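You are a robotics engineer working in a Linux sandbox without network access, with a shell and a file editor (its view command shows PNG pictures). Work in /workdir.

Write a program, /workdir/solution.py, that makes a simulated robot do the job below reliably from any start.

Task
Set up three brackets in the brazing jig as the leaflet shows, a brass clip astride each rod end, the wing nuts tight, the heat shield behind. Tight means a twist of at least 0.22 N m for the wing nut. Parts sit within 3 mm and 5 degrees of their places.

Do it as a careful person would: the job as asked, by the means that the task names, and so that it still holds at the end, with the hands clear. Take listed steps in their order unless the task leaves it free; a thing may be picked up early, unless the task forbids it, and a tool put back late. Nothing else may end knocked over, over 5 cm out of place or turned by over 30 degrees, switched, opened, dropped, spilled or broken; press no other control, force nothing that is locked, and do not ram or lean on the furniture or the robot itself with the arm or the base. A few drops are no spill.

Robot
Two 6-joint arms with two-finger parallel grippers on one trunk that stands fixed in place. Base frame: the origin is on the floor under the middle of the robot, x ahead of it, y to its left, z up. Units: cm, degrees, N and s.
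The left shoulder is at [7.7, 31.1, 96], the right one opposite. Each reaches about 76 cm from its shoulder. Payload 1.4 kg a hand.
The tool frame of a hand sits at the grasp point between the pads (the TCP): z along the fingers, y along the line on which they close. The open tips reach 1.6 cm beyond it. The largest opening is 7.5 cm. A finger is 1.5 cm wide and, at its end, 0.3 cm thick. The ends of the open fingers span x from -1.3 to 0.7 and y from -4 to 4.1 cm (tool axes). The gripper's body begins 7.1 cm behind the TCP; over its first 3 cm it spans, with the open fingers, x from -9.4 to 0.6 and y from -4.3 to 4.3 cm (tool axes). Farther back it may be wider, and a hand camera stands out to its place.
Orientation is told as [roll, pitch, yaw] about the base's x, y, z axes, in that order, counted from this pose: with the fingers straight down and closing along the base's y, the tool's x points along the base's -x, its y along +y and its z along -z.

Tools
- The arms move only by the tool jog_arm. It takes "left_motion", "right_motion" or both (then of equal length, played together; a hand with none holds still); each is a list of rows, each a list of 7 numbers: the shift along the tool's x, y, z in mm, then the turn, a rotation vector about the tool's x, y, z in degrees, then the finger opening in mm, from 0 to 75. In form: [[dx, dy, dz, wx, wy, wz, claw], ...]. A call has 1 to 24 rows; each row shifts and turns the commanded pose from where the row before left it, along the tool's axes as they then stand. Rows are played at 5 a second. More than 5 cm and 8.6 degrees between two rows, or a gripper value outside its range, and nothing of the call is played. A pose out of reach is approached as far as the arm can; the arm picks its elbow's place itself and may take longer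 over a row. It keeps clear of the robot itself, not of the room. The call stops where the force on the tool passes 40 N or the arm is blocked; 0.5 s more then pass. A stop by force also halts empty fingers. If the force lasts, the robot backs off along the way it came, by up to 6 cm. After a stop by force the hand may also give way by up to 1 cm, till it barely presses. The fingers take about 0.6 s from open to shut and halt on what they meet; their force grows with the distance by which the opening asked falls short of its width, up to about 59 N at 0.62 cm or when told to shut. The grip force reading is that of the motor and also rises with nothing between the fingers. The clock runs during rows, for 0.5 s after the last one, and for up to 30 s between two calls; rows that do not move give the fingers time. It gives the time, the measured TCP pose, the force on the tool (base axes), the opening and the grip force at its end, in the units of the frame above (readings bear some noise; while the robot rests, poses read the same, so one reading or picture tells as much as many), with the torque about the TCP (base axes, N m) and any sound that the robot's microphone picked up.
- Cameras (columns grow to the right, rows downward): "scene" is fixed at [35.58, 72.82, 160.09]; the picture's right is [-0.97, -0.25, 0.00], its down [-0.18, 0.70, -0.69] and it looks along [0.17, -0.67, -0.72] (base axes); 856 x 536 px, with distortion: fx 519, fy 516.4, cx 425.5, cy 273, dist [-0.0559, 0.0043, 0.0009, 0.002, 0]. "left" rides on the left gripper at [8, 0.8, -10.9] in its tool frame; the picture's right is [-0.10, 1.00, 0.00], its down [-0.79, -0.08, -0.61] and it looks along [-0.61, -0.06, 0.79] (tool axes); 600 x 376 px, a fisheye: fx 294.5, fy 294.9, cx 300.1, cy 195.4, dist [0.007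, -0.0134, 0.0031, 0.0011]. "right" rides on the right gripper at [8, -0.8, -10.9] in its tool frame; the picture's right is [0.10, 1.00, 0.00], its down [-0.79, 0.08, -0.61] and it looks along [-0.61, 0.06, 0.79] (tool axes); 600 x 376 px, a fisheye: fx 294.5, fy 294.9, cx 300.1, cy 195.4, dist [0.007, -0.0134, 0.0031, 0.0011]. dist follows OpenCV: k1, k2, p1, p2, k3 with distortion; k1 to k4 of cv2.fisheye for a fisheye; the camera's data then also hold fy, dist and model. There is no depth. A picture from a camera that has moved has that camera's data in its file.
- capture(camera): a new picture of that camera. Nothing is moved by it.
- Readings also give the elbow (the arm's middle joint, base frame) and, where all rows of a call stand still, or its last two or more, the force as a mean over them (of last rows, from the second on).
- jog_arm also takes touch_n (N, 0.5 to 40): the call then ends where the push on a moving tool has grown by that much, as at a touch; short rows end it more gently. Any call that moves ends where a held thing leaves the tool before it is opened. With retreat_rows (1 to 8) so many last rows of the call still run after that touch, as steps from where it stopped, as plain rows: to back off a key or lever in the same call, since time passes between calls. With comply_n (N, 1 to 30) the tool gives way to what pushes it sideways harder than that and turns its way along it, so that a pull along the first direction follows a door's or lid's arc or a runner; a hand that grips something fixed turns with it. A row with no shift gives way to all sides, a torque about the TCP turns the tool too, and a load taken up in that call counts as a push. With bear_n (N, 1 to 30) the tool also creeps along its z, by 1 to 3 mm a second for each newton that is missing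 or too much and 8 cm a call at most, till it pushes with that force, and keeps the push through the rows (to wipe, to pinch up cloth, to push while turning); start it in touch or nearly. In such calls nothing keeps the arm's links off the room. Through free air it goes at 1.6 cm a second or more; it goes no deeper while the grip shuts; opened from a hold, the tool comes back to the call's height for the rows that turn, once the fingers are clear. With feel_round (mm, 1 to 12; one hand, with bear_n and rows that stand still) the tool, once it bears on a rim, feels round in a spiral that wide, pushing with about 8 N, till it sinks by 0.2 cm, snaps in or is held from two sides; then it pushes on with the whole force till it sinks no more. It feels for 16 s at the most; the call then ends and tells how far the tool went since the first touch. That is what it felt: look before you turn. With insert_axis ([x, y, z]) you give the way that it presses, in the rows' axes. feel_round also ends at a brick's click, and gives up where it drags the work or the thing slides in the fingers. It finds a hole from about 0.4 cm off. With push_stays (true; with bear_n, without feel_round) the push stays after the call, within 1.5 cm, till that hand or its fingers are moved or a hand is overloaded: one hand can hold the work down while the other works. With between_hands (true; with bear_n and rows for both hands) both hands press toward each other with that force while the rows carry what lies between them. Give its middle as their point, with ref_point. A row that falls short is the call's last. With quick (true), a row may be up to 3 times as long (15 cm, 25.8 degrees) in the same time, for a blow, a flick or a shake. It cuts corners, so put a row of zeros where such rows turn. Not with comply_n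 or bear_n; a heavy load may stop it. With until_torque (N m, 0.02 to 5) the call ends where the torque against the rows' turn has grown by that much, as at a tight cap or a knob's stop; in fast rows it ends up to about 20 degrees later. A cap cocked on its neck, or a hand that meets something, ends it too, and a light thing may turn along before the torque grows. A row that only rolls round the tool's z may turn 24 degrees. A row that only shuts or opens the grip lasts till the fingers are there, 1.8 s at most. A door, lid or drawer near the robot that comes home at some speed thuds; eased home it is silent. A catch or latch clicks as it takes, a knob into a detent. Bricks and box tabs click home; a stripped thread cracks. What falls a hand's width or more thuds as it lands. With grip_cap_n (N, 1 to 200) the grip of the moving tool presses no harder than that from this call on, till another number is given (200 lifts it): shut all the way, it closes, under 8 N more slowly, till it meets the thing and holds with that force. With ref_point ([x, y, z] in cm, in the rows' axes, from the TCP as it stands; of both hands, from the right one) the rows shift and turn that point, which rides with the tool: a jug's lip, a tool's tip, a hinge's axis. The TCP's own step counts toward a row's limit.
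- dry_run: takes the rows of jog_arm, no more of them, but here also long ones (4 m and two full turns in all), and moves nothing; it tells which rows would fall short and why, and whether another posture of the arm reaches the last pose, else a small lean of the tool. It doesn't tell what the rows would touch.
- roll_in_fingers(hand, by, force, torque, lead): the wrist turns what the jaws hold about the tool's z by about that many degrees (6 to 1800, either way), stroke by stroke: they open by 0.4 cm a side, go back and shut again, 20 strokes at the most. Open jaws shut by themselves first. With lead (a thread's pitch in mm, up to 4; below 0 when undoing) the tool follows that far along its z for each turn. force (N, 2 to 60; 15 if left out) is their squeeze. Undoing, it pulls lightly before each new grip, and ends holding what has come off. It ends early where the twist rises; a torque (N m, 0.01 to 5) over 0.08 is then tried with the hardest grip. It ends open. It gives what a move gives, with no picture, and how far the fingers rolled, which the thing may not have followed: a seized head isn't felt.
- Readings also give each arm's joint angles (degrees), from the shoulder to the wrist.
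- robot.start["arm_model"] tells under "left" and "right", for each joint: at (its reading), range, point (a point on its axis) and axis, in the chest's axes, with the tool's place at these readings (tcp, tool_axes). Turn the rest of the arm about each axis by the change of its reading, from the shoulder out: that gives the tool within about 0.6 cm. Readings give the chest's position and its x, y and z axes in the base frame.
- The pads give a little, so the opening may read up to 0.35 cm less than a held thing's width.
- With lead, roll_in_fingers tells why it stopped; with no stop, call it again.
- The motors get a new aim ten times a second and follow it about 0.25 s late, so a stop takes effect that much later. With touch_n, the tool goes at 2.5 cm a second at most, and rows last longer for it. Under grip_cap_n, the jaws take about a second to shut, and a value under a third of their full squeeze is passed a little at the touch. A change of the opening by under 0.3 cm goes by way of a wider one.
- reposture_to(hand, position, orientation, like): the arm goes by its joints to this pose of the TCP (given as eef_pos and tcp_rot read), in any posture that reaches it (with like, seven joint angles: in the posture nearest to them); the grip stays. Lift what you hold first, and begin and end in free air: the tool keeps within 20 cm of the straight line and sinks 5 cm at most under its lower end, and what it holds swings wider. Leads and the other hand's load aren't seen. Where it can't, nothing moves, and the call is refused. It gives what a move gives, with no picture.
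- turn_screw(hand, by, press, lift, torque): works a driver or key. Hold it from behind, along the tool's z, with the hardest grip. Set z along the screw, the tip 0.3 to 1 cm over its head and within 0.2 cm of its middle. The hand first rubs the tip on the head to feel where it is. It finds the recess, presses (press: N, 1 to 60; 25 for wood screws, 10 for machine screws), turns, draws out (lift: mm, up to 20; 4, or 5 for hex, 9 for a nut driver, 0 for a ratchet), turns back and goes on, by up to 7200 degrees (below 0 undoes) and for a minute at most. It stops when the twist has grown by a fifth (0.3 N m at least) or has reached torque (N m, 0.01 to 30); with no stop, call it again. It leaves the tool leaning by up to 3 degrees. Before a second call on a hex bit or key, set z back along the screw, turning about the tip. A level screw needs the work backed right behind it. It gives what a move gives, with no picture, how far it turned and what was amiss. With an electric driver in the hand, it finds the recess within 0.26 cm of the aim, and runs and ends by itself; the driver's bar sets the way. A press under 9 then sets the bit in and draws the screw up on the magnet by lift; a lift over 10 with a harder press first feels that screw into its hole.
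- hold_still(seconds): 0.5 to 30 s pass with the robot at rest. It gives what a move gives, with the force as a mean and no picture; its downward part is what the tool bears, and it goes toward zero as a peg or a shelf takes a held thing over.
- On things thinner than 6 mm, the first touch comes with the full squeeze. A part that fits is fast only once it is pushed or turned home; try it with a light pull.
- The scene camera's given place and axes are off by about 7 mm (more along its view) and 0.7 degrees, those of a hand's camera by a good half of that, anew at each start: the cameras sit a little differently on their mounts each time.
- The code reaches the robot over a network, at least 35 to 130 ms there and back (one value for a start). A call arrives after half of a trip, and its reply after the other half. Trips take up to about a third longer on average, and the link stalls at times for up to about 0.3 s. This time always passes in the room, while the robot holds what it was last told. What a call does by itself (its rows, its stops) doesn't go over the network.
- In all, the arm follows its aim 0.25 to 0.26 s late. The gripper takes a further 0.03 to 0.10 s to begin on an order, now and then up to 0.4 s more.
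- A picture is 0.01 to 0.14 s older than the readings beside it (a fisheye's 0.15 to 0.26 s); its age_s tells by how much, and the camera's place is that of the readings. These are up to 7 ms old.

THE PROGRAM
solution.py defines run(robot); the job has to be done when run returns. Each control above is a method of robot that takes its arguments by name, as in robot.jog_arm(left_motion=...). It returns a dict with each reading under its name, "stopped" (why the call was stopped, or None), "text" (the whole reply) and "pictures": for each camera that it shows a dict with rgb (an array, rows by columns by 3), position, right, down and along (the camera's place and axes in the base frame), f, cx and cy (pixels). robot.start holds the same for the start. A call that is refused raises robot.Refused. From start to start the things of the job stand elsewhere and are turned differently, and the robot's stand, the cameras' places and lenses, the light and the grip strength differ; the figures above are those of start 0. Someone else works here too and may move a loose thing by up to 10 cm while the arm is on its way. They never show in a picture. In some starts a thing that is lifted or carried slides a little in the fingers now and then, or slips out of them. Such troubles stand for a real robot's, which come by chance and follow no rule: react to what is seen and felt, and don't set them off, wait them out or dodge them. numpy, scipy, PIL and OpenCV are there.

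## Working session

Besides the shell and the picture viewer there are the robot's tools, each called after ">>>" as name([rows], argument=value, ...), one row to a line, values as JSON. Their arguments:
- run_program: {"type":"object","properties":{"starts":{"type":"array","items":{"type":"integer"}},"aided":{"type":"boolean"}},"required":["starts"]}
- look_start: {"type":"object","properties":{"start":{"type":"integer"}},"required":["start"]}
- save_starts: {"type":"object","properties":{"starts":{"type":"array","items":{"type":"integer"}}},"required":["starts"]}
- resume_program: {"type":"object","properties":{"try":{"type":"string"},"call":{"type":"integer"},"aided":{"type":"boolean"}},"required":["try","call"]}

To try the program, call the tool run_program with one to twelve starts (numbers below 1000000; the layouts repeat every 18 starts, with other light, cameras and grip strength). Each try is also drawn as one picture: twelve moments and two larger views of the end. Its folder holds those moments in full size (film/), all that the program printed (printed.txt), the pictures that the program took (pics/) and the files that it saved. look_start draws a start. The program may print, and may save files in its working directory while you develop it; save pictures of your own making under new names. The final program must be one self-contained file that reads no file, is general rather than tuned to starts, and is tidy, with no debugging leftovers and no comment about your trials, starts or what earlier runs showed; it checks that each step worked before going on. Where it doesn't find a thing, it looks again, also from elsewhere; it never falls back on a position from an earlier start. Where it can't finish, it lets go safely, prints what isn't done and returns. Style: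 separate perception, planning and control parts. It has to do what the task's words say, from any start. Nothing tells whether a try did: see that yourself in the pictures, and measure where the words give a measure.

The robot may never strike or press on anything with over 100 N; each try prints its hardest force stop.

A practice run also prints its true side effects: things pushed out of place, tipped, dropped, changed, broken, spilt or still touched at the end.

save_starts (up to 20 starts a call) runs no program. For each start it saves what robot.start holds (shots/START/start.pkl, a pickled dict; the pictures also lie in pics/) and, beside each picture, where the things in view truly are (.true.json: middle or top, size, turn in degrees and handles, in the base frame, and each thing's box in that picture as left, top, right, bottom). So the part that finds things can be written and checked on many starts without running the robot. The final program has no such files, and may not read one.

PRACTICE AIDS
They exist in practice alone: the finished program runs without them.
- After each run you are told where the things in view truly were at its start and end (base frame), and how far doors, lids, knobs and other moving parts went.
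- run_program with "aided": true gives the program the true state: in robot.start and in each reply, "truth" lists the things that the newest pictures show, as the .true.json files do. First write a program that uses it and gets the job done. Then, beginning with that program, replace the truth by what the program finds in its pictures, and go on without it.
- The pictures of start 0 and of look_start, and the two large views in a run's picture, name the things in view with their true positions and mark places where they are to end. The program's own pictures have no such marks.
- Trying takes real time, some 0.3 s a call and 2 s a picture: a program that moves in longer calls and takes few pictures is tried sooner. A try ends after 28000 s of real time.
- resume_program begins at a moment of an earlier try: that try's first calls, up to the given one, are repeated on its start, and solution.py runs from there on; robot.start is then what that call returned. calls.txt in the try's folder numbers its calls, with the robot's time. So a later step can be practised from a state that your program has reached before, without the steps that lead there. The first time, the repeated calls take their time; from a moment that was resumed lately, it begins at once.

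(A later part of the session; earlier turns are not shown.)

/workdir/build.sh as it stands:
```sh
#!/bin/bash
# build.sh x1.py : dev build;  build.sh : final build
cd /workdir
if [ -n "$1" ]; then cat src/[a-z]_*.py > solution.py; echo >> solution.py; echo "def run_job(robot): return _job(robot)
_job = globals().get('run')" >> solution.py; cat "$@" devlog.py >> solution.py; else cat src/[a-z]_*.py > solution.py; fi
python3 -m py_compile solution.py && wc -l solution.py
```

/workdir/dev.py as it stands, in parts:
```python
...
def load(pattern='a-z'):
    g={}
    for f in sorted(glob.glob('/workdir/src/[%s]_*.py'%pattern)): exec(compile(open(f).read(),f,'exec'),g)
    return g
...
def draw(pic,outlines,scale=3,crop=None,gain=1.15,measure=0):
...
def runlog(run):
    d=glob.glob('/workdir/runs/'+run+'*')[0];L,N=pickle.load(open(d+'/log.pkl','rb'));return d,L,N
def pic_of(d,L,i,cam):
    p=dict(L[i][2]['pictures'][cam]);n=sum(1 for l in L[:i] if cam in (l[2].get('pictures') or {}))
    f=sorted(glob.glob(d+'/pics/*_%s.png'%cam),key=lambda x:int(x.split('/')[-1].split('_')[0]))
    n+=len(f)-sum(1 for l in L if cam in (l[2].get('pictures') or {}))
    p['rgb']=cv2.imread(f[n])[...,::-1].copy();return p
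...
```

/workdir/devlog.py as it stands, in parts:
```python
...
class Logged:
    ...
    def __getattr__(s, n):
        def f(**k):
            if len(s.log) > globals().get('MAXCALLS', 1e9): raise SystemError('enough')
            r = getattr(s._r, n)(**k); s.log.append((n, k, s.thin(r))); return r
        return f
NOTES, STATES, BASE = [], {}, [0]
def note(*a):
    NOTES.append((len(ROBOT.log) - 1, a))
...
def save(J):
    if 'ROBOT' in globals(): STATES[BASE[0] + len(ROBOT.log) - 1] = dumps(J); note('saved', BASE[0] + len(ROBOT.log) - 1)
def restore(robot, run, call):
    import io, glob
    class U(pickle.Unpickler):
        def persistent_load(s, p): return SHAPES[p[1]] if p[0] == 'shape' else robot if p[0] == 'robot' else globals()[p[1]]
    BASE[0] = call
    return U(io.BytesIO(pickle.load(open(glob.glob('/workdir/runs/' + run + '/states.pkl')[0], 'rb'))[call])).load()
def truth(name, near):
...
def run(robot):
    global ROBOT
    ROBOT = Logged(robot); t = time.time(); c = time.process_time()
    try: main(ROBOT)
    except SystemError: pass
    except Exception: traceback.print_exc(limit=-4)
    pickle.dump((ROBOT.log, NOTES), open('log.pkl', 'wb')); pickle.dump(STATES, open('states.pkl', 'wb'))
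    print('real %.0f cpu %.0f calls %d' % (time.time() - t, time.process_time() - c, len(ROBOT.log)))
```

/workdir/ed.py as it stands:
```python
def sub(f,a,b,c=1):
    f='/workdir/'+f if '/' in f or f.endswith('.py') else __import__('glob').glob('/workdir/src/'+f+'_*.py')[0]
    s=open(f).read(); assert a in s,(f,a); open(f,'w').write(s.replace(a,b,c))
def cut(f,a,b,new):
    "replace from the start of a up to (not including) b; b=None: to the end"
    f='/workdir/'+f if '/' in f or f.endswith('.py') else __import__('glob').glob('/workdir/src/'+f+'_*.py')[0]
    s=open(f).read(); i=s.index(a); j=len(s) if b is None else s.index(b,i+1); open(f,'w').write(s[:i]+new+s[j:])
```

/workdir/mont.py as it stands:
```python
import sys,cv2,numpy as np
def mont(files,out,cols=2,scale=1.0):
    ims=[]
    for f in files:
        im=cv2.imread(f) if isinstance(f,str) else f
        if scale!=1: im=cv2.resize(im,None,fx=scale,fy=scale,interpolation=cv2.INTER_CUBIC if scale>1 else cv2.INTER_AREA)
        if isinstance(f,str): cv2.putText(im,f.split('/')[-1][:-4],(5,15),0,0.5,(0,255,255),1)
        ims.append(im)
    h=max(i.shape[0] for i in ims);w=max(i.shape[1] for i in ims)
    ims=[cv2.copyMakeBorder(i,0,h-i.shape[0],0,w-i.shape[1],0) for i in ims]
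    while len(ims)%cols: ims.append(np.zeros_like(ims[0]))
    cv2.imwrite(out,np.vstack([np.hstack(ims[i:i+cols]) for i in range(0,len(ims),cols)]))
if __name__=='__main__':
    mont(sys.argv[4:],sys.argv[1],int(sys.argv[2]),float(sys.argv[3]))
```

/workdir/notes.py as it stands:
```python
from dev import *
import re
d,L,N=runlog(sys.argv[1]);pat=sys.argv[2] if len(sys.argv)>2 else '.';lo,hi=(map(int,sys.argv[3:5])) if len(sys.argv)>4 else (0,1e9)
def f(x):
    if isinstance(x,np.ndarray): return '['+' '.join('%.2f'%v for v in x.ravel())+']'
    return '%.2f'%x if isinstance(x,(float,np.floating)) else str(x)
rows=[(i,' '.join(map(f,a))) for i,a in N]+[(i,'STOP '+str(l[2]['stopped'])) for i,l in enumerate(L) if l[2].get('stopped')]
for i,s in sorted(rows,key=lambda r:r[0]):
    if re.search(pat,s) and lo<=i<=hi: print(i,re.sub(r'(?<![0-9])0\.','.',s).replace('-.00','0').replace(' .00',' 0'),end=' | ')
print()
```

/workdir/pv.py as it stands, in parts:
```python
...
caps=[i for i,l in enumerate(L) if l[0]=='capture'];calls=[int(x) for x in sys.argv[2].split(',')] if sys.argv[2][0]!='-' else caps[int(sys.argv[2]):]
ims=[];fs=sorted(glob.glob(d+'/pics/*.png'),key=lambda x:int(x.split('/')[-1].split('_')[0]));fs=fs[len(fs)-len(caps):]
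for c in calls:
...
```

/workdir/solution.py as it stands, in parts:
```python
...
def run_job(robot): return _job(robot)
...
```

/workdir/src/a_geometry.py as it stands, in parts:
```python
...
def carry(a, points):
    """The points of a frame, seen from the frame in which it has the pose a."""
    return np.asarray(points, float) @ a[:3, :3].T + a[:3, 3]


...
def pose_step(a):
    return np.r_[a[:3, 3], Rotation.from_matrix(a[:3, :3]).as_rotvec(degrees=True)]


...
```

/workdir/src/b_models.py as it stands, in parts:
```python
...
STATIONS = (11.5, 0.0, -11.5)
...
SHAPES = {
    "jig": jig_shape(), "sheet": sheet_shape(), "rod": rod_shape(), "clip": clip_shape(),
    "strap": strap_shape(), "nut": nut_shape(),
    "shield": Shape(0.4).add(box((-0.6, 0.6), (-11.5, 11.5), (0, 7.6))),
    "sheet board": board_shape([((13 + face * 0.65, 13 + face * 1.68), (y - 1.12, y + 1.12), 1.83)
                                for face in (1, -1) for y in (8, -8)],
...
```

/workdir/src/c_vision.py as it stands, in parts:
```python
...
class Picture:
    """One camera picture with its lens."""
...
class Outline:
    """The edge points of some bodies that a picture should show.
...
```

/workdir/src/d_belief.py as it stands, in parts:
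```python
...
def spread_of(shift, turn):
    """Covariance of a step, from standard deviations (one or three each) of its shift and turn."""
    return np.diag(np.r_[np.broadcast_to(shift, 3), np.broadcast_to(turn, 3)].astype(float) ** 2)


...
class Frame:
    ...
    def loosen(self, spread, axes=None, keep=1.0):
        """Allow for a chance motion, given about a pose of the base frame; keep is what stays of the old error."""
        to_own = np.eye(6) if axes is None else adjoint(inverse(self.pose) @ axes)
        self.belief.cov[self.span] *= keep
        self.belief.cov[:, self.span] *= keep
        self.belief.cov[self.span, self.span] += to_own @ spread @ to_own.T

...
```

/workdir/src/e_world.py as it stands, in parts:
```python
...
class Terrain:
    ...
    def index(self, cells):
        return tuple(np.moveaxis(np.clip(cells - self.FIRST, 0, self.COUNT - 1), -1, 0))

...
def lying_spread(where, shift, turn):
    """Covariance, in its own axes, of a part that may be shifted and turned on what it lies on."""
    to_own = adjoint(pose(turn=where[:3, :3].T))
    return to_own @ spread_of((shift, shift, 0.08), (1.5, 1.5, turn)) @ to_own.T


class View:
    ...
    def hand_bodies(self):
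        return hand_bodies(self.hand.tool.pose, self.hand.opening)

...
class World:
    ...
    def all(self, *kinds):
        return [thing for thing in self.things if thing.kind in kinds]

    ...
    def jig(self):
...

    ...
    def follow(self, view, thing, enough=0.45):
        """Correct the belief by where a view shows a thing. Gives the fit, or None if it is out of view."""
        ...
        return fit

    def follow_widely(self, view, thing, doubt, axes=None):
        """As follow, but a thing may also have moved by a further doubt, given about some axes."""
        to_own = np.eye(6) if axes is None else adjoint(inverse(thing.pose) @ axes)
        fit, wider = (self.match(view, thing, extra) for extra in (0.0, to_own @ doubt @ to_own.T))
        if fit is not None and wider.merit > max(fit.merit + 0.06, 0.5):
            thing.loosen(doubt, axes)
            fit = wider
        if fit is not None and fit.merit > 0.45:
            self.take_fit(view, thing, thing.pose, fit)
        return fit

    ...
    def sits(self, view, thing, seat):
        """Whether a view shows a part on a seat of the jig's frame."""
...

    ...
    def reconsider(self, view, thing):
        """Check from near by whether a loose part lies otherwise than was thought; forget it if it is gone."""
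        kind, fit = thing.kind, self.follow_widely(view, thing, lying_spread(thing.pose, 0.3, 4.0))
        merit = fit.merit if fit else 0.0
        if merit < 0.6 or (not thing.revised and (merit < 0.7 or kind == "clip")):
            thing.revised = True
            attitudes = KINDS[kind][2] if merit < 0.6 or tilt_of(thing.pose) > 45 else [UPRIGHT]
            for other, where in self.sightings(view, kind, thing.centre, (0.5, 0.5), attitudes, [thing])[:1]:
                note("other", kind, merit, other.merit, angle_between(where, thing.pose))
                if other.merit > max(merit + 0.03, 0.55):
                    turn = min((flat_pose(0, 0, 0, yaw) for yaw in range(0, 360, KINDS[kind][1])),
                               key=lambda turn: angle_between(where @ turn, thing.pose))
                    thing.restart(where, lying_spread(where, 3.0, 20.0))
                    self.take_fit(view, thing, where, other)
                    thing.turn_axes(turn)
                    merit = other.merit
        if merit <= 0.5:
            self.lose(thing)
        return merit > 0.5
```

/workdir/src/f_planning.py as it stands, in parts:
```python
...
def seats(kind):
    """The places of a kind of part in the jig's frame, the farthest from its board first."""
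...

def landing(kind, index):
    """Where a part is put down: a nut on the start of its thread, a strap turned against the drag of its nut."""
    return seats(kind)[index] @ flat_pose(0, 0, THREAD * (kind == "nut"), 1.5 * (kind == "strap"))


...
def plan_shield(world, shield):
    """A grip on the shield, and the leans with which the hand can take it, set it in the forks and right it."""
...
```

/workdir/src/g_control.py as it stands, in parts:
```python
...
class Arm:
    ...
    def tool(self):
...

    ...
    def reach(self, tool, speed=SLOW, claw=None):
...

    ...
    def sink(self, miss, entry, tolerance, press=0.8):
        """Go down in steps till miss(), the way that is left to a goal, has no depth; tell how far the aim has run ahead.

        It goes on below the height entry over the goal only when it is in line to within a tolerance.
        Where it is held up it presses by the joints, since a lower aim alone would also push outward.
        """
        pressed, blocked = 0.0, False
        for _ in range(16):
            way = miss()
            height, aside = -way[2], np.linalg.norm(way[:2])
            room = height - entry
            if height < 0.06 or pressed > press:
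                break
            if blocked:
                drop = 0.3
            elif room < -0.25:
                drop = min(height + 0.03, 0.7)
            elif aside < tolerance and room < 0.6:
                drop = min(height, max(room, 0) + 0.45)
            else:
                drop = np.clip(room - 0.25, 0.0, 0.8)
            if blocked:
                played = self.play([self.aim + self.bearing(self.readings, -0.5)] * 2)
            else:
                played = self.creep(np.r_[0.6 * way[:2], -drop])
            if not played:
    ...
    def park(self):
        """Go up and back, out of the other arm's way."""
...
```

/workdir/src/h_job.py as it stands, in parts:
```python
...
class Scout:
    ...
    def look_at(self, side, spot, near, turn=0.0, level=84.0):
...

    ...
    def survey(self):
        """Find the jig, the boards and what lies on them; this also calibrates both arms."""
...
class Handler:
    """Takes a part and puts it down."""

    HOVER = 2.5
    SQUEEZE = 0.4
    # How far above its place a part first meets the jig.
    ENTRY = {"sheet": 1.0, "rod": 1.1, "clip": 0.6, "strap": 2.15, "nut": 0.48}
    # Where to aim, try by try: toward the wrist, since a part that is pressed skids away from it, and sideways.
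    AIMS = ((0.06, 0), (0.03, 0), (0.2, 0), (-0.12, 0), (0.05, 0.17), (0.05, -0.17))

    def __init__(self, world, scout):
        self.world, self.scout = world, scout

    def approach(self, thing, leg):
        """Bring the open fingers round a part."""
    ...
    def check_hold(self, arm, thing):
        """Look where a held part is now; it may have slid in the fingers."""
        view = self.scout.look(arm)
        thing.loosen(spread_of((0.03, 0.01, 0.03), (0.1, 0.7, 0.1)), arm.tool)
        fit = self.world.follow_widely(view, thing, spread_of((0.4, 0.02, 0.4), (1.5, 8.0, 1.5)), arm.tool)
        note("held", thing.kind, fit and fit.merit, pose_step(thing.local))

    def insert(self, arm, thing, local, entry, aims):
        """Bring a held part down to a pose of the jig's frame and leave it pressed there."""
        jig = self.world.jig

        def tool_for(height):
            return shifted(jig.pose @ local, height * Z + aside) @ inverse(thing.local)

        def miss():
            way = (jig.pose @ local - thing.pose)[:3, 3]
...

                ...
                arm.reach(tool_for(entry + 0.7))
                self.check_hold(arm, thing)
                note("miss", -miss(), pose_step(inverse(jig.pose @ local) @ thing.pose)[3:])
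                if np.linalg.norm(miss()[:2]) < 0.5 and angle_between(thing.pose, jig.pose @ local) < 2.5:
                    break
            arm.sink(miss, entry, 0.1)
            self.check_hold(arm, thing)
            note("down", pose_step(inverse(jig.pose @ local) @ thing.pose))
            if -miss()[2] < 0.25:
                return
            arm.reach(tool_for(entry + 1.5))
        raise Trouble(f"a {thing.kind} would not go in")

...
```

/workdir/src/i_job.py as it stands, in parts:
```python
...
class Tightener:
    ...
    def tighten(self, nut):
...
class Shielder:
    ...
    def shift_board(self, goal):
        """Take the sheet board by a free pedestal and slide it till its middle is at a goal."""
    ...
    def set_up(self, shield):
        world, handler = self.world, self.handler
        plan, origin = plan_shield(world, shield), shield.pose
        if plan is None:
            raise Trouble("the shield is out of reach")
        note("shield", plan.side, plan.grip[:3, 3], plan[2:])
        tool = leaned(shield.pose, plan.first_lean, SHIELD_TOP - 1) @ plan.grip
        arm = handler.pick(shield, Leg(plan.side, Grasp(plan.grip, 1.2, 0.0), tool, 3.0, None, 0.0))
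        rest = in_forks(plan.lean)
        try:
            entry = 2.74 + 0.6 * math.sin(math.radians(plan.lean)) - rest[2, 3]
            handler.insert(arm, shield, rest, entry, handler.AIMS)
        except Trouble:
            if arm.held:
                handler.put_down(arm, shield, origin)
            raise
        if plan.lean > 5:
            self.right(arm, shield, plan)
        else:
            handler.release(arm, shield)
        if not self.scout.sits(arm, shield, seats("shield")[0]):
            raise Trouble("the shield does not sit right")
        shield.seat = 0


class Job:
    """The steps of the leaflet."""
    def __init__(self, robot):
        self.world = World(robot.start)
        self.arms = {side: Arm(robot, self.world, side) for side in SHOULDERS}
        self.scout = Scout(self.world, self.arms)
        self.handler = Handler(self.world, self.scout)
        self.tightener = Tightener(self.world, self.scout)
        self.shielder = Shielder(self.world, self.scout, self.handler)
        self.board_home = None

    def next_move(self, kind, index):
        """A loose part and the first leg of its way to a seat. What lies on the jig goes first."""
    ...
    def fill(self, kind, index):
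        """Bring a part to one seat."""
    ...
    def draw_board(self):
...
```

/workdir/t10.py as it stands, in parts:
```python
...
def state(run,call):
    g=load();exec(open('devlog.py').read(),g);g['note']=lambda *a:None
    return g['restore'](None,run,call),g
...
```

```bash
cd /workdir; python3 notes.py 028_start10 '^(?!fix|found)' ; echo; python3 notes.py 028_start8 '^(?!fix|found|sink)' 60 200
```

```text
39 saved 39 | 39 leg sheet 0 left 15.67 [51.03 33.49 75.88] 35.22 4.82 | 46 sink [.11 .05 .48] .08 | 47 sink [.08 .02 -.02] .06 | 48 grip sheet 4.82 4.73 27.60 [.01 .09 .07 -.24 -.58 .41] | 51 held sheet .87 [.09 0 1.33 -106.97 -106.91 34.12] | 54 held sheet .81 [.10 0 1.34 -106.84 -106.70 34.13] | 57 held sheet .75 [.11 .01 1.35 -106.83 -106.59 34.08] | 57 miss [-.10 .01 1.16] [.53 .25 .33] | 58 sink [.06 0 1.00] .45 | 59 sink [.07 -.01 .92] .67 | 60 sink [-.14 .03 .67] .72 | 61 sink [-.01 .01 .14] .89 | 63 held sheet .86 [-.12 .01 1.54 -106.56 -106.12 34.24] | 63 down [-.01 -.33 .19 .71 .39 .22] | 67 leg sheet 0 right 8.26 [54.82 5.40 82.09] 45.76 4.82 | 77 sink [.00 .15 .55] .13 | 78 sink [.06 .06 .30] .03 | 79 sink [.01 .02 0] .03 | 80 grip sheet 4.82 4.86 33.20 [.01 .12 .03 6.93 -.54 6.00] | 83 held sheet .71 [.30 .02 1.53 94.38 -101.20 -44.91] | 86 held sheet .82 [.30 .02 1.53 93.78 -101.56 -44.84] | 89 held sheet .83 [.33 .01 1.49 93.30 -101.73 -44.76] | 89 miss [.12 -.11 1.87] [-.10 -.59 .45] | 90 sink [.01 .02 1.39] .14 | 91 sink [.10 -.05 .54] .12 | 92 sink [-.02 .06 -.01] .14 | 94 held sheet .87 [.35 .01 1.47 93.09 -101.75 -44.77] | 94 down [.01 -.01 .06 .06 -.55 .59] | 98 choose sheet 0 .92 .98 | 98 sits sheet [.01 0 .01 -.03 -.01 .81] | 98 saved 98 | 105 handle 2.58 | 106 drag .79 1.73 [.02 .79 .09 .37 .12 -.49] | 107 drag 2.43 1.90 [.11 2.42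 .11 .24 .33 -.79] | 108 drag 5.12 1.84 [.19 5.12 .15 .13 .34 -1.18] | 109 drag 8.17 1.78 [.13 8.17 .15 .13 .46 -1.18] | 110 drag 11.16 1.79 [.29 11.16 .16 .03 .47 -1.28] | 111 drag 14.21 1.73 [.22 14.21 .16 -.07 .39 -1.28] | 112 drag 17.36 1.57 [.34 17.36 .14 -.36 .41 -1.28] | 118 board [45.29 28.21 74.89] .61 | 118 saved 118 | 118 shield left [.00 -.35 7.55] (2, 42, 52) | 125 sink [-.03 -.10 .43] .03 | 126 sink [-.12 -.04 -.09] -.06 | 127 grip shield 1.20 1.16 37.20 [-.01 .10 .04 1.80 .29 .34] | 130 held shield .92 [-2.34 .03 7.16 -119.28 118.85 -16.39] | 134 held shield .89 [-2.36 -.25 7.01 -118.34 117.46 -14.60] | 137 held shield .84 [-2.39 -.26 7.15 -118.36 117.57 -14.64] | 137 miss [.27 -.42 2.60] [-.68 -.67 .25] | 138 sink [-.09 -.06 1.17] -.63 | 139 sink [-.09 -.06 1.15] -.64 | 140 sink [-.09 -.06 1.16] -.63 | 141 sink [-.07 -.07 1.19] -.61 | 142 sink [.09 .05 .89] -.37 | 143 sink [.11 .05 .91] -.35 | 144 sink [.08 -.04 .91] -.35 | 145 sink [.18 -.06 .76] -.05 | 146 sink [.19 -.14 .61] .10 | 147 sink [.34 -.20 .38] .51 | 148 sink [.39 -.10 .34] .77 | 149 sink [.40 -.15 .19] .93 | 151 held shield .88 [-3.09 -.03 6.87 -115.97 114.86 -22.10] | 151 down [.16 .63 -.03 4.94 -.32 .20] | 152 right [6.09 -.17 5.86] | 153 right [7.20 -.10 5.74] | 154 right [8.63 .03 6.02] | 157 choose shield 0 .84 .88 | 157 sits shield [.08 0 0 0 -.44 -.05] | 157 saved 157 | 163 handle 2.58 | 164 drag 1.24 1.24 [-.02 -1.24 -.10 .48 -.29 .53] | 165 drag 3.59 1.11 [-.17 -3.59 -.04 .64 -.38 .87] | 166 drag 6.87 .81 [-.02 -6.87 -.01 .71 -.39 .99] | 167 drag 10.05 .61 [-.01 -10.05 -.06 .79 -.40 .71] | 168 drag 13.26 .38 [.07 -13.26 -.07 .68 -.51 .91] | 169 drag 16.47 .15 [.05 -16.47 -.08 .57 -.42 1.01] | 170 drag 16.90 .39 [.09 -16.90 -.07 .07 -.44 1.01] | 176 board [62.14 28.34 74.89] -.62 | 

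65 held sheet .85 [.30 -.03 2.82 -92.24 -89.69 49.77] | 65 down [-.03 -.16 .07 -.62 -.03 .10] | 69 leg sheet 0 right 6.42 [44.34 6.12 82.22] 20.41 4.82 | 81 grip sheet 4.82 4.74 28.90 [-.05 -.04 .24 .22 -.52 -.49] | 84 held sheet .82 [.01 -.01 1.07 116.58 -116.40 -20.32] | 87 held sheet .86 [.09 -.01 1.26 114.10 -114.36 -23.36] | 90 held sheet .89 [.09 -.01 1.26 114.11 -114.34 -23.33] | 90 miss [.19 .01 1.71] [-.04 -.27 .32] | 95 held sheet .86 [.09 -.01 1.25 114.13 -114.28 -23.42] | 95 down [.04 .12 -.01 .34 -.72 .27] | 99 choose sheet 0 .88 .90 | 99 sits sheet [.01 .03 .01 .02 .05 .29] | 99 saved 99 | 106 handle 2.57 | 107 drag .61 1.93 [-.02 .61 .08 1.05 -.15 -.51] | 108 drag 2.10 2.06 [.12 2.10 .09 .61 .35 -.96] | 109 drag 4.40 2.27 [.09 4.40 .15 .45 .66 -1.22] | 110 drag 5.42 2.44 [.16 5.42 .13 .23 .72 -1.21] | 116 board [42.88 29.03 74.90] 1.24 | 116 saved 116 | 116 shield left [.00 .12 7.58] (6, 20, 28) | 119 other shield .53 .16 164.17 | 119 saved 119 | 124 handle 2.57 | 125 drag 1.20 1.28 [-.18 -1.20 -.03 .38 -.21 .37] | 126 drag 3.51 1.15 [-.17 -3.51 -.06 .66 -.45 .93] | 127 drag 5.39 .99 [-.20 -5.39 -.10 .75 -.49 1.01] | 133 board [48.19 29.16 74.90] -.06 | 
```

View /workdir/runs/028_start10/film.png

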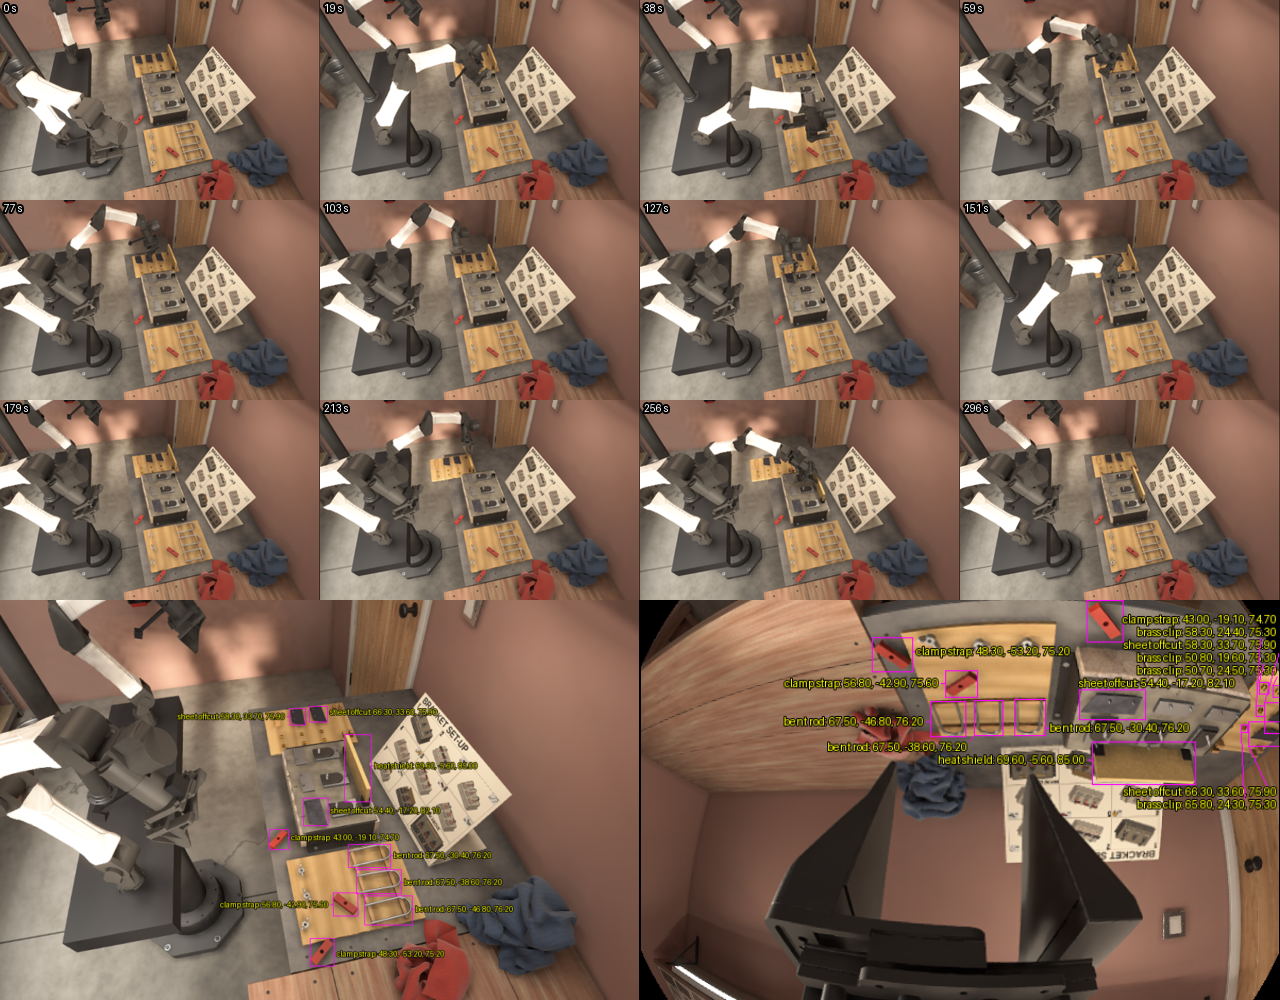

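```bash
cd /workdir; python3 - <<'E'
from ed import *
sub('devlog.py','''            r = getattr(s._r, n)(**k);''','''            snap(s)
            r = getattr(s._r, n)(**k);''')
sub('devlog.py','''NOTES, STATES, BASE = [], {}, [0]''','''NOTES, STATES, BASE, JOBS, SNAPS = [], {}, [0], [], {}
_init = Job.__init__
def _remember(self, robot): _init(self, robot); JOBS.append(self)
Job.__init__ = _remember
def snap(s):
    if JOBS and s.log[-1][0] == 'capture':
        W = JOBS[-1].world; h = W.hands[s.log[-1][1]['camera']]
        SNAPS[len(s.log) - 1] = (h.side, h.camera.pose, h.tool.pose, h.opening, [(t.kind, t.pose) for t in W.things])''')
sub('devlog.py','''    return U(io.BytesIO(pickle.load(open(glob.glob('/workdir/runs/' + run + '/states.pkl')[0], 'rb'))[call])).load()''','''    JOBS.append(U(io.BytesIO(pickle.load(open(glob.glob('/workdir/runs/' + run + '/states.pkl')[0], 'rb'))[call])).load())
    return JOBS[-1]''')
sub('devlog.py',"    pickle.dump((ROBOT.log, NOTES)","    snap(ROBOT); pickle.dump(SNAPS, open('snaps.pkl', 'wb'))\n    pickle.dump((ROBOT.log, NOTES)")
E
cat > ov.py <<'E'
"ov.py RUN calls [halfspan] [nolines]: pictures with the belief after them drawn in"
from dev import *
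import os
globals().update(load('a-e'))
d,L,N=runlog(sys.argv[1]);r=int(sys.argv[3]) if len(sys.argv)>3 else 130
S=pickle.load(open(d+'/snaps.pkl','rb')) if os.path.exists(d+'/snaps.pkl') and len(sys.argv)<5 else {}
caps=[i for i,l in enumerate(L) if l[0]=='capture'];calls=[int(x) for x in sys.argv[2].split(',')] if sys.argv[2][0]!='-' else caps[int(sys.argv[2]):]
fs=sorted(glob.glob(d+'/pics/*.png'),key=lambda x:int(x.split('/')[-1].split('_')[0]));fs=fs[len(fs)-len(caps):];ims=[]
Wd=600 if len(calls)<5 else 420
for c in calls:
    i=max(k for k in caps if k<=c);cam=L[i][1]['camera'];p=dict(L[i][2]['pictures'][cam]);p['rgb']=cv2.imread(fs[caps.index(i)])[...,::-1].copy();P=Picture(p);O=[]
    if i in S:
        side,C,T,w,th=S[i];*f,palm=hand_bodies(T,w);O=[Outline(P,C,[(SHAPES[k],q) for k,q in th]+f,[palm])]
    h=min(int(r*.7),188);cy=max(170,h) if h<188 else 188
    im=draw(P,O,Wd/(2*r),(300-r,cy-h,300+r,cy+h));cv2.putText(im,str(i),(5,20),0,.7,(0,255,255),2);ims.append(im)
mont(ims,'v/a.png',2 if len(ims) in(2,4) else min(3,len(ims)))
E
python3 ov.py 028_start10 57,63,137,151 290
```

```text
(no output)
```

View /workdir/v/a.png

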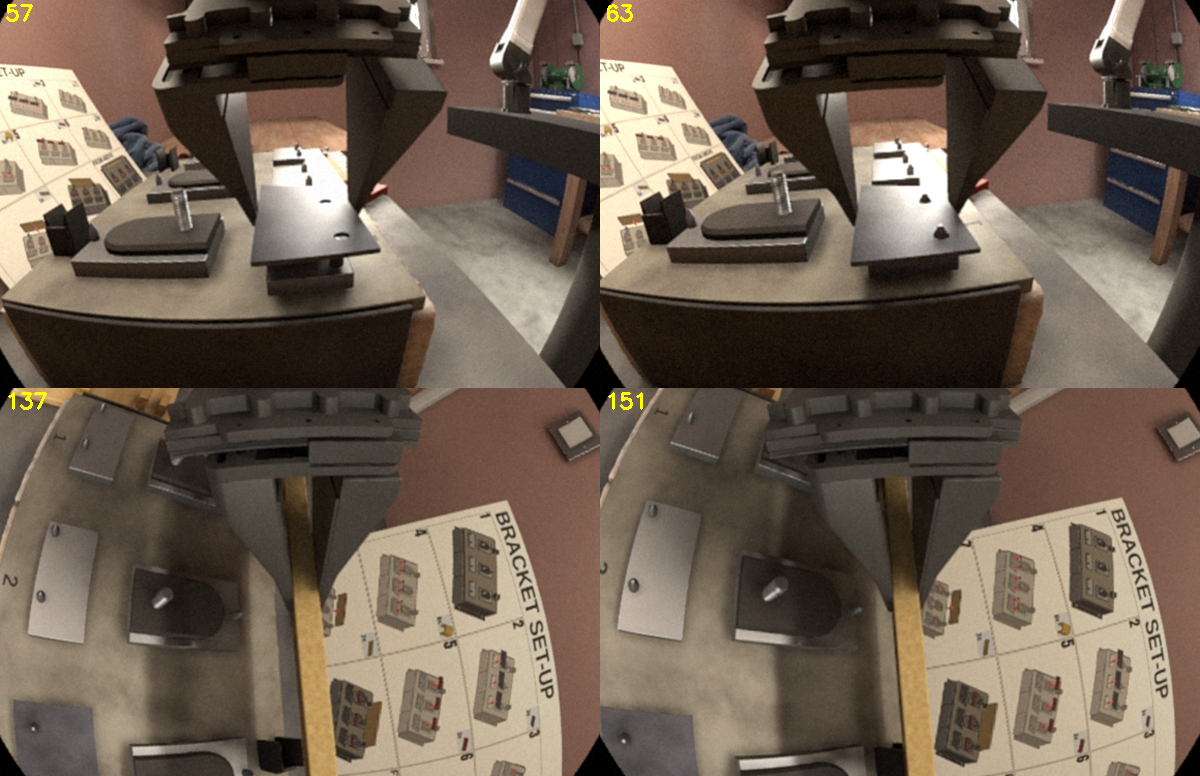

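```bash
cd /workdir; python3 - <<'E'
from ed import *
sub('e','''        if fit is not None and wider.merit > max(fit.merit + 0.06, 0.5):
            thing.loosen(doubt, axes)''','''        if fit is not None and wider.merit > max(fit.merit + (0.06 if fit.merit < 0.65 else 0.14), 0.5):
            note("wider", thing.kind, fit.merit, wider.merit)
            thing.loosen(doubt, axes)''')
sub('e','''        kind, fit = thing.kind, self.follow_widely(view, thing, lying_spread(thing.pose, 0.3, 4.0))
''','''        kind = thing.kind
        if kind == "shield":
            return self.follow(view, thing, 0.6) is not None
        fit = self.follow_widely(view, thing, lying_spread(thing.pose, 0.3, 4.0))
''')
sub('h','''        fit = self.world.follow_widely(view, thing, spread_of((0.4, 0.02, 0.4), (1.5, 8.0, 1.5)), arm.tool)
''','''        if thing.kind == "shield":
            fit = self.world.follow(view, thing, 0.6)
        else:
            fit = self.world.follow_widely(view, thing, self.SLIDE, arm.tool)
''')
sub('h','''    SQUEEZE = 0.4
''','''    SQUEEZE = 0.4
    SLIDE = spread_of((0.4, 0.02, 0.4), (1.5, 8.0, 1.5))
''')
sub('h','''            if -miss()[2] < 0.25:
                return
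            arm.reach(tool_for(entry + 1.5))
''','''            if -miss()[2] < enough:
                return
            arm.reach(tool_for(entry + 1.5))
            thing.loosen(0.1 * self.SLIDE, arm.tool)
            self.check_hold(arm, thing)
''')
sub('h','def insert(self, arm, thing, local, entry, aims):','def insert(self, arm, thing, local, entry, aims, enough=0.25):')
sub('g','''        for _ in range(16):
            way = miss()''','''        for step in range(16):
            way = miss()''')
sub('g','elif aside < tolerance and room < 0.6:','elif aside < tolerance + 0.015 * step and room < 0.6:')
sub('i','''        plan, origin = plan_shield(world, shield), shield.pose
        if plan is None:''','''        for turn in (-15, 15):
            view = self.scout.look_at("left", shield.centre, 24, turn)
            fit = view and world.follow_widely(view, shield, spread_of((0.2, 1.0, 0.1), 2.0))
            note("shield seen", fit and fit.merit, pose_step(shield.local))
        plan, origin = plan_shield(world, shield), shield.pose
        if plan is None:''')
sub('i','handler.insert(arm, shield, rest, entry, handler.AIMS)','handler.insert(arm, shield, rest, entry, handler.AIMS, 0.6 if plan.lean > 5 else 0.25)')
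sub('i','''        self.board_home = None
''','''        self.board_home = None
        self.undone = {}
''')
open('src/i_job.py','a').write('''
    def step(self, kind):
        """One step of the leaflet, at each station where the steps before it were done."""
        for index, seat in enumerate(seats(kind)):
            station = station_of(seat)
            if station in self.undone or any(thing.seat == index for thing in self.world.all(kind)):
                continue
            try:
                thing = self.fill(kind, index)
                if kind == "nut":
                    save(self)
                    self.tightener.tighten(thing)
                if self.board_home is None:
                    self.draw_board()
            except Trouble as trouble:
                self.undone[station] = f"from its {kind} on: {trouble}"

    def inspect(self, *kinds):
        """Look over the stations again; gives the parts that are no longer seen on their seats."""
        world, amiss = self.world, []
        for station, y in STATION_NAMES.items():
            doubted = [thing for thing in world.all(*kinds)
                       if thing.seat is not None and station_of(seats(thing.kind)[thing.seat]) == station]
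            for turn in (0, 25):
                view = doubted and self.scout.look_at("left" if y > -1 else "right", carry(world.jig.pose, (-3, y, 1)), 16, turn)
                if view:
                    doubted = [thing for thing in doubted if not world.sits(view, thing, seats(thing.kind)[thing.seat])]
            amiss += doubted
        note("amiss", [thing.kind for thing in amiss])
        return amiss

    def mend_clips(self):
        for _ in range(2):
            amiss = self.inspect("clip")
            if not amiss:
                return
            for clip in amiss:
                clip.seat = None
            self.step("clip")

    def do(self):
        self.scout.survey()
        for kind in ("sheet", "rod", "clip"):
            self.step(kind)
        self.mend_clips()
        for kind in ("strap", "nut"):
            self.step(kind)
        self.mend_clips()
        save(self)
        try:
            self.shielder.set_up(self.world.all("shield")[0])
        except Trouble as trouble:
            self.undone["the heat shield"] = str(trouble)
        save(self)
        for thing in self.inspect("sheet", "rod", "clip", "strap"):
            self.undone.setdefault(station_of(seats(thing.kind)[thing.seat]), f"its {thing.kind} seems out of place")

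    def tidy(self):
        """Put the board back and take the hands away."""
        if self.board_home is not None and not self.shielder.shift_board(self.board_home):
            self.undone["the sheet board"] = "it is not back in its place"
        for arm in self.arms.values():
            arm.park()


def run(robot):
    job = Job(robot)
    for part in (job.do, job.tidy):
        try:
            part()
        except Trouble as trouble:
            job.undone["the job" if part == job.do else "tidying up"] = str(trouble)
    for what, why in job.undone.items():
        print(f"Not done: {what}, {why}.")
    if not job.undone:
        print("The three brackets are set up, the nuts are tight and the shield stands behind them.")
''')
sub('f','''def landing(kind, index):''','''STATION_NAMES = dict(zip(("the left bracket", "the middle bracket", "the right bracket"), STATIONS))


def station_of(seat):
    return min(STATION_NAMES, key=lambda name: abs(STATION_NAMES[name] - seat[1, 3]))


def landing(kind, index):''')
sub('build.sh','''echo "def run_job(robot): return _job(robot)
_job = globals().get('run')"''','''echo "run_job = run"''')
E
cat > xa.py <<'E'
def main(robot): run_job(robot)
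E
./build.sh xa.py
```

```text
2399 solution.py
Traceback (most recent call last):
  File "<stdin>", line 133, in <module>
  File "/workdir/ed.py", line 2, in sub
    f='/workdir/'+f if '/' in f or f.endswith('.py') else __import__('glob').glob('/workdir/src/'+f+'_*.py')[0]
                                                          ~~~~~~~~~~~~~~~~~~~~~~~~~~~~~~~~~~~~~~~~~~~~~~~~~~^^^
IndexError: list index out of range
```

>>> run_program(starts=[101,120])

```text
start 101: the program ran to its end; ended at 1667 s after 954 calls; force stops 0; side effects: none; picture: runs/029_start101/film.png
truly, at the start (base frame, cm): sheet offcut middle [44.8, 39.7, 75.9], turned -91.0 degrees; bent rod middle [64.1, -23.9, 76.2], turned -87.0 degrees; clamp strap middle [54.0, -29.1, 75.6], turned -121.0 degrees; brass clip middle [44.8, 30.4, 75.3], turned -93.0 degrees; brass clip middle [44.5, 25.6, 75.3], turned -100.0 degrees; sheet offcut middle [52.8, 39.2, 75.9], turned -96.0 degrees; bent rod middle [64.4, -32.1, 76.2], turned -90.0 degrees; clamp strap middle [41.8, -48.9, 74.7], turned 22.0 degrees; brass clip middle [52.2, 30.0, 75.3], turned -86.0 degrees; brass clip middle [52.0, 25.2, 75.3], turned -93.0 degrees; sheet offcut middle [60.8, 38.8, 75.9], turned -92.0 degrees; bent rod middle [64.7, -40.3, 76.2], turned -87.0 degrees; clamp strap middle [53.3, -50.6, 74.7], turned 158.0 degrees; brass clip middle [59.7, 29.5, 75.3], turned -79.0 degrees; brass clip middle [59.5, 24.7, 75.3], turned -86.0 degrees; heat shield middle [68.9, 33.2, 78.7], turned -93.0 degrees
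truly, at the end (base frame, cm): sheet offcut middle [49.4, -12.2, 82.1], turned -90.0 degrees; bent rod middle [64.1, -23.9, 76.2], turned -87.0 degrees; clamp strap middle [55.6, -0.6, 83.1], turned -89.0 degrees; brass clip middle [44.3, 30.9, 75.3], turned -93.0 degrees; brass clip middle [50.5, -3.0, 82.6], turned -90.0 degrees; sheet offcut middle [49.4, -0.7, 82.1], turned -90.0 degrees; bent rod middle [55.5, 10.9, 82.5], turned -90.0 degrees; clamp strap middle [41.8, -48.9, 74.7], turned 22.0 degrees; brass clip middle [50.4, 8.5, 82.6], turned -90.0 degrees; brass clip middle [50.8, 1.8, 82.6], turned -90.0 degrees; sheet offcut middle [49.4, 10.8, 82.1], turned -90.0 degrees; bent rod middle [55.5, -0.6, 82.5], turned -90.0 degrees; clamp strap middle [53.3, -50.6, 74.7], turned 158.0 degrees; brass clip middle [45.8, 27.0, 75.3], turned -91.0 degrees; brass clip middle [59.1, 25.3, 75.3], turned -86.0 degrees; heat shield middle [64.6, -0.3, 86.0], turned -90.0 degrees
Not done: the right bracket, from its rod on: a rod lies out of reach.
Not done: the left bracket, from its clip on: a clip would not sit.
Not done: the heat shield, the shield does not sit right.
Not done: the middle bracket, its sheet seems out of place.
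real 2456 cpu 351 calls 955

start 120: the program ran to its end; ended at 2204 s after 1216 calls; force stops 0; side effects: none; picture: runs/029_start120/film.png
truly, at the start (base frame, cm): sheet offcut middle [48.2, 41.3, 75.9], turned -90.0 degrees; bent rod middle [63.6, -24.3, 76.2], turned -90.0 degrees; clamp strap middle [40.7, -13.5, 74.7], turned -73.0 degrees; brass clip middle [48.4, 32.0, 75.3], turned -92.0 degrees; brass clip middle [48.2, 27.2, 75.3], turned -99.0 degrees; sheet offcut middle [56.2, 41.0, 75.9], turned -95.0 degrees; bent rod middle [63.5, -32.5, 76.2], turned -93.0 degrees; clamp strap middle [49.9, -49.1, 74.7], turned 157.0 degrees; brass clip middle [55.9, 31.7, 75.3], turned -85.0 degrees; brass clip middle [55.7, 26.9, 75.3], turned -92.0 degrees; sheet offcut middle [64.2, 40.7, 75.9], turned -91.0 degrees; bent rod middle [63.5, -40.7, 76.2], turned -89.0 degrees; clamp strap middle [39.2, -32.0, 75.1], turned -91.0 degrees; brass clip middle [63.3, 31.4, 75.3], turned -78.0 degrees; brass clip middle [63.2, 26.6, 75.3], turned -85.0 degrees; heat shield middle [72.5, 35.3, 78.7], turned -92.0 degrees
truly, at the end (base frame, cm): sheet offcut middle [49.4, -12.2, 82.1], turned -89.0 degrees; bent rod middle [55.5, -0.6, 82.5], turned -91.0 degrees; clamp strap middle [55.6, -0.6, 83.1], turned -90.0 degrees; brass clip middle [50.5, -14.6, 82.6], turned -89.0 degrees; brass clip middle [50.6, -9.8, 82.6], turned -90.0 degrees; sheet offcut middle [49.4, -0.6, 82.1], turned -90.0 degrees; bent rod middle [55.5, 10.9, 82.5], turned -90.0 degrees; clamp strap middle [55.7, 10.9, 83.1], turned 91.0 degrees; brass clip middle [50.7, -2.9, 82.6], turned -90.0 degrees; brass clip middle [50.6, 13.3, 82.6], turned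 -90.0 degrees; sheet offcut middle [49.4, 10.9, 82.1], turned -89.0 degrees; bent rod middle [55.5, -12.1, 82.5], turned -89.0 degrees; clamp strap middle [39.2, -32.0, 75.1], turned -91.0 degrees; brass clip middle [50.6, 1.8, 82.6], turned -90.0 degrees; brass clip middle [50.6, 8.5, 82.6], turned -91.0 degrees; heat shield middle [64.6, -0.5, 86.0], turned -90.0 degrees
Not done: the right bracket, from its clip on: a clip would not sit.
Not done: the heat shield, the shield does not sit right.
real 3116 cpu 482 calls 1217
```

```bash
cd /workdir; python3 notes.py 029_start101 '^(leg|trouble|grip|down|STOP|resync|other|wider|amiss|board|twist|shield|right)' | cut -c1-14000
```

```text
39 leg sheet 0 left 10.49 [45.23 39.51 75.88] 45.30 4.82 | 48 grip sheet 4.82 4.72 34.40 [.01 -.23 .02 -14.43 -.16 -13.83] | 51 wider sheet .60 .90 | 66 down [-.03 -.03 .06 -.56 .15 .03] | 74 trouble a sheet does not sit right | 74 leg sheet 0 right 6.42 [49.95 -12.48 82.06] 19.61 4.82 | 86 grip sheet 4.82 4.72 34.10 [-.04 -.01 -.02 .18 -.03 -.11] | 101 down [.05 .12 0 .74 -1.20 .20] | 125 board [43.17 33.56 74.91] -2.01 | 125 leg sheet 1 left 8.44 [39.82 38.82 75.90] 20.30 4.82 | 134 grip sheet 4.82 4.76 35.30 [.03 -.01 .11 .22 .48 -.37] | 148 down [-.02 -.03 -.04 -.57 -.16 .13] | 152 leg sheet 2 left 6.46 [47.52 38.60 75.91] 10.21 4.82 | 162 grip sheet 4.82 4.72 39.10 [.04 0 .10 .04 .35 .11] | 176 down [.01 -.13 -.03 .29 -.32 -.15] | 181 leg rod 0 right 8.58 [65.21 -32.38 76.22] 50.50 5.44 | 186 other rod .66 .65 .80 | 193 grip rod 5.44 5.32 33.50 [0 .06 .15 -.23 -.61 -.17] | 212 wider rod .26 .65 | 212 down [.70 -.04 -.08 -2.32 -.93 .57] | 236 leg rod 1 right 6.82 [65.19 -40.85 76.17] 29.97 5.44 | 239 wider rod .73 .87 | 245 grip rod 5.44 5.35 38.40 [.14 .06 .08 -.11 -.03 -.37] | 260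 down [.05 0 .01 -.04 -.54 -.47] | 324 leg clip 2 left 15.07 [31.40 24.47 75.31] 15.10 1.00 | 327 wider clip .54 .61 | 327 other clip .61 .56 5.27 | 330 wider clip .59 .67 | 333 grip clip 1.00 .94 38.30 [-.03 .07 .05 -.73 .53 -.62] | 346 wider clip .63 .89 | 346 down [-.06 .11 0 .13 .50 .26] | 350 leg clip 2 left 15.08 [31.64 29.29 75.31] 15.06 1.00 | 353 other clip .53 .60 89.79 | 353 trouble a clip lies otherwise than it seemed | 353 leg clip 2 left 8.61 [33.35 25.48 75.33] 32.71 1.00 | 356 wider clip .63 .76 | 359 wider clip .62 .69 | 362 grip clip 1.00 .94 37.30 [.02 .04 -.03 .24 -1.60 .21] | 379 wider clip .58 .73 | 379 down [-.10 .06 -.01 -.37 -.24 -.02] | 386 leg clip 3 left 8.52 [38.96 24.21 75.31] 25.13 1.00 | 389 wider clip .49 .63 | 389 other clip .63 .52 80.51 | 392 wider clip .62 .70 | 395 grip clip 1.00 .94 37.90 [-.10 .02 .13 -.32 .30 -1.21] | 401 wider clip .59 .68 | 409 wider clip .49 .70 | 409 down [.05 .01 .09 -.82 -.03 .19] | 413 leg clip 4 left 8.47 [39.15 29.03 75.32] 15.30 1.00 | 416 wider clip .58 .68 | 416 other clip .68 .60 6.30 | 422 grip clip 1.00 .94 37.10 [.05 .02 .09 .20 .48 -.43] | 431 wider clip .59 .68 | 440 down [-.16 .06 .01 .49 1.59 -.13] | 451 leg clip 5 left 8.47 [32.07 36.04 76.22] 15.07 1.00 | 454 other clip .24 .47 86.52 | 454 trouble a clip is not where it was seen | 460 leg clip 5 left 8.47 [30.56 36.07 76.22] 15.05 1.00 | 463 other clip .27 .54 98.72 | 463 trouble a clip is not where it was seen | 466 leg clip 5 left 8.47 [46.70 28.76 75.31] 14.87 1.00 | 469 wider clip .43 .68 | 469 other clip .68 .61 6.53 | 472 wider clip .64 .71 | 475 grip clip 1.00 .94 37.10 [-.12 .01 .13 -.28 .04 -1.04] | 488 wider clip .59 .67 | 488 down [-.13 .04 .06 -.04 -1.24 .20] | 492 trouble a clip is held awkwardly | 492 leg clip 5 left 8.47 [46.56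 28.68 75.42] 16.09 1.00 | 495 wider clip .62 .76 | 501 grip clip 1.00 .94 37.60 [-.01 .03 .07 -.04 .01 -.13] | 514 wider clip .52 .88 | 514 down [-.15 -.01 -.02 -.32 -6.00 -.18] | 518 leg clip 5 left 8.47 [33.30 25.40 75.35] 19.64 1.00 | 521 other clip .58 .64 175.81 | 521 trouble a clip lies otherwise than it seemed | 524 leg clip 5 left 8.47 [32.10 36.07 76.22] 15.09 1.00 | 527 other clip .15 .39 75.76 | 527 trouble a clip is not where it was seen | 533 leg clip 5 left 8.47 [30.59 36.11 76.22] 15.07 1.00 | 536 other clip .26 .56 151.35 | 536 trouble a clip lies otherwise than it seemed | 536 leg clip 5 left 8.72 [46.12 35.47 76.23] 45.00 1.00 | 539 other clip .45 .61 154.19 | 539 trouble a clip lies otherwise than it seemed | 542 leg clip 5 left 9.18 [38.32 35.89 76.19] 46.76 1.00 | 545 other clip .33 .53 176.84 | 545 trouble a clip is not where it was seen | 548 leg clip 5 left 8.47 [46.61 23.94 75.30] 14.98 1.00 | 551 other clip .66 .68 5.84 | 551 trouble a clip lies otherwise than it seemed | 560 amiss ['clip'] | 560 leg clip 2 right 10.48 [51.06 -3.53 82.57] 20.63 1.00 | 565 wider clip .64 .74 | 568 wider clip .61 .71 | 574 grip clip 1.00 .94 38.90 [-.23 .14 -.24 2.20 -.66 .85] | 589 down [-.03 .03 -.02 .26 .56 -.09] | 604 amiss ['clip'] | 604 leg strap 1 right 6.39 [54.51 -29.76 75.61] 37.96 6.38 | 609 wider strap .63 .88 | 618 grip strap 6.38 6.37 45.30 [.12 -.06 .08 -.27 -.26 -.35] | 634 down [-.04 -.01 .01 -.21 .78 .29] | 638 leg nut 1 right 6.73 [45.07 -33.36 75.90] 40.36 1.70 | 648 grip nut 1.70 1.61 32.70 [-.02 0 .07 -.05 .25 .37] | 665 down [-.09 .02 .12 .40 .87 .49] | 665 twist 91 | 753 STOP stopped in row 11 (right hand): the torque grew by the amount asked; the commanded pose is now the measured one | 754 STOP stopped in row 2 (right hand): the torque grew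 by the amount asked; the commanded pose is now the measured one | 767 amiss ['clip'] | 767 leg clip 2 right 10.48 [51.04 -3.52 82.63] 20.17 1.00 | 780 grip clip 1.00 .94 37.10 [.05 -.07 .13 -.36 -.23 -.25] | 783 wider clip .59 .68 | 793 down [-.12 -.03 -.04 .09 -.04 -.04] | 805 amiss ['clip'] | 805 leg clip 2 right 10.48 [50.98 -3.53 82.61] 20.95 1.00 | 817 grip clip 1.00 .94 35.60 [.03 -.02 .11 -.73 -.45 .09] | 831 down [-.05 .02 -.03 -.12 -.21 -.07] | 836 trouble a clip is held awkwardly | 836 leg clip 2 right 10.48 [50.93 -3.45 82.60] 21.20 1.00 | 839 wider clip .64 .78 | 842 wider clip .64 .73 | 846 grip clip 1.00 .94 35.70 [-.03 .04 .11 -.60 -.08 -.74] | 861 down [-.08 -.02 -.03 .31 .47 -.05] | 873 shield seen .86 [13.15 -.02 .01 0 .17 0] | 876 shield seen .89 [13.19 -.01 .02 .01 .06 -.02] | 876 shield left [.00 -.35 7.55] (4, 28, 36) | 886 grip shield 1.20 1.15 39.90 [.07 .30 .25 3.87 -.05 .61] | 911 down [.15 .04 .04 -.56 -1.17 -.17] | 912 right [6.73 -.03 6.27] | 913 right [7.51 .04 5.92] | 914 right [8.50 .08 5.80] | 934 amiss ['sheet'] | 952 board [56.09 34.00 74.90] -3.30 | 
```

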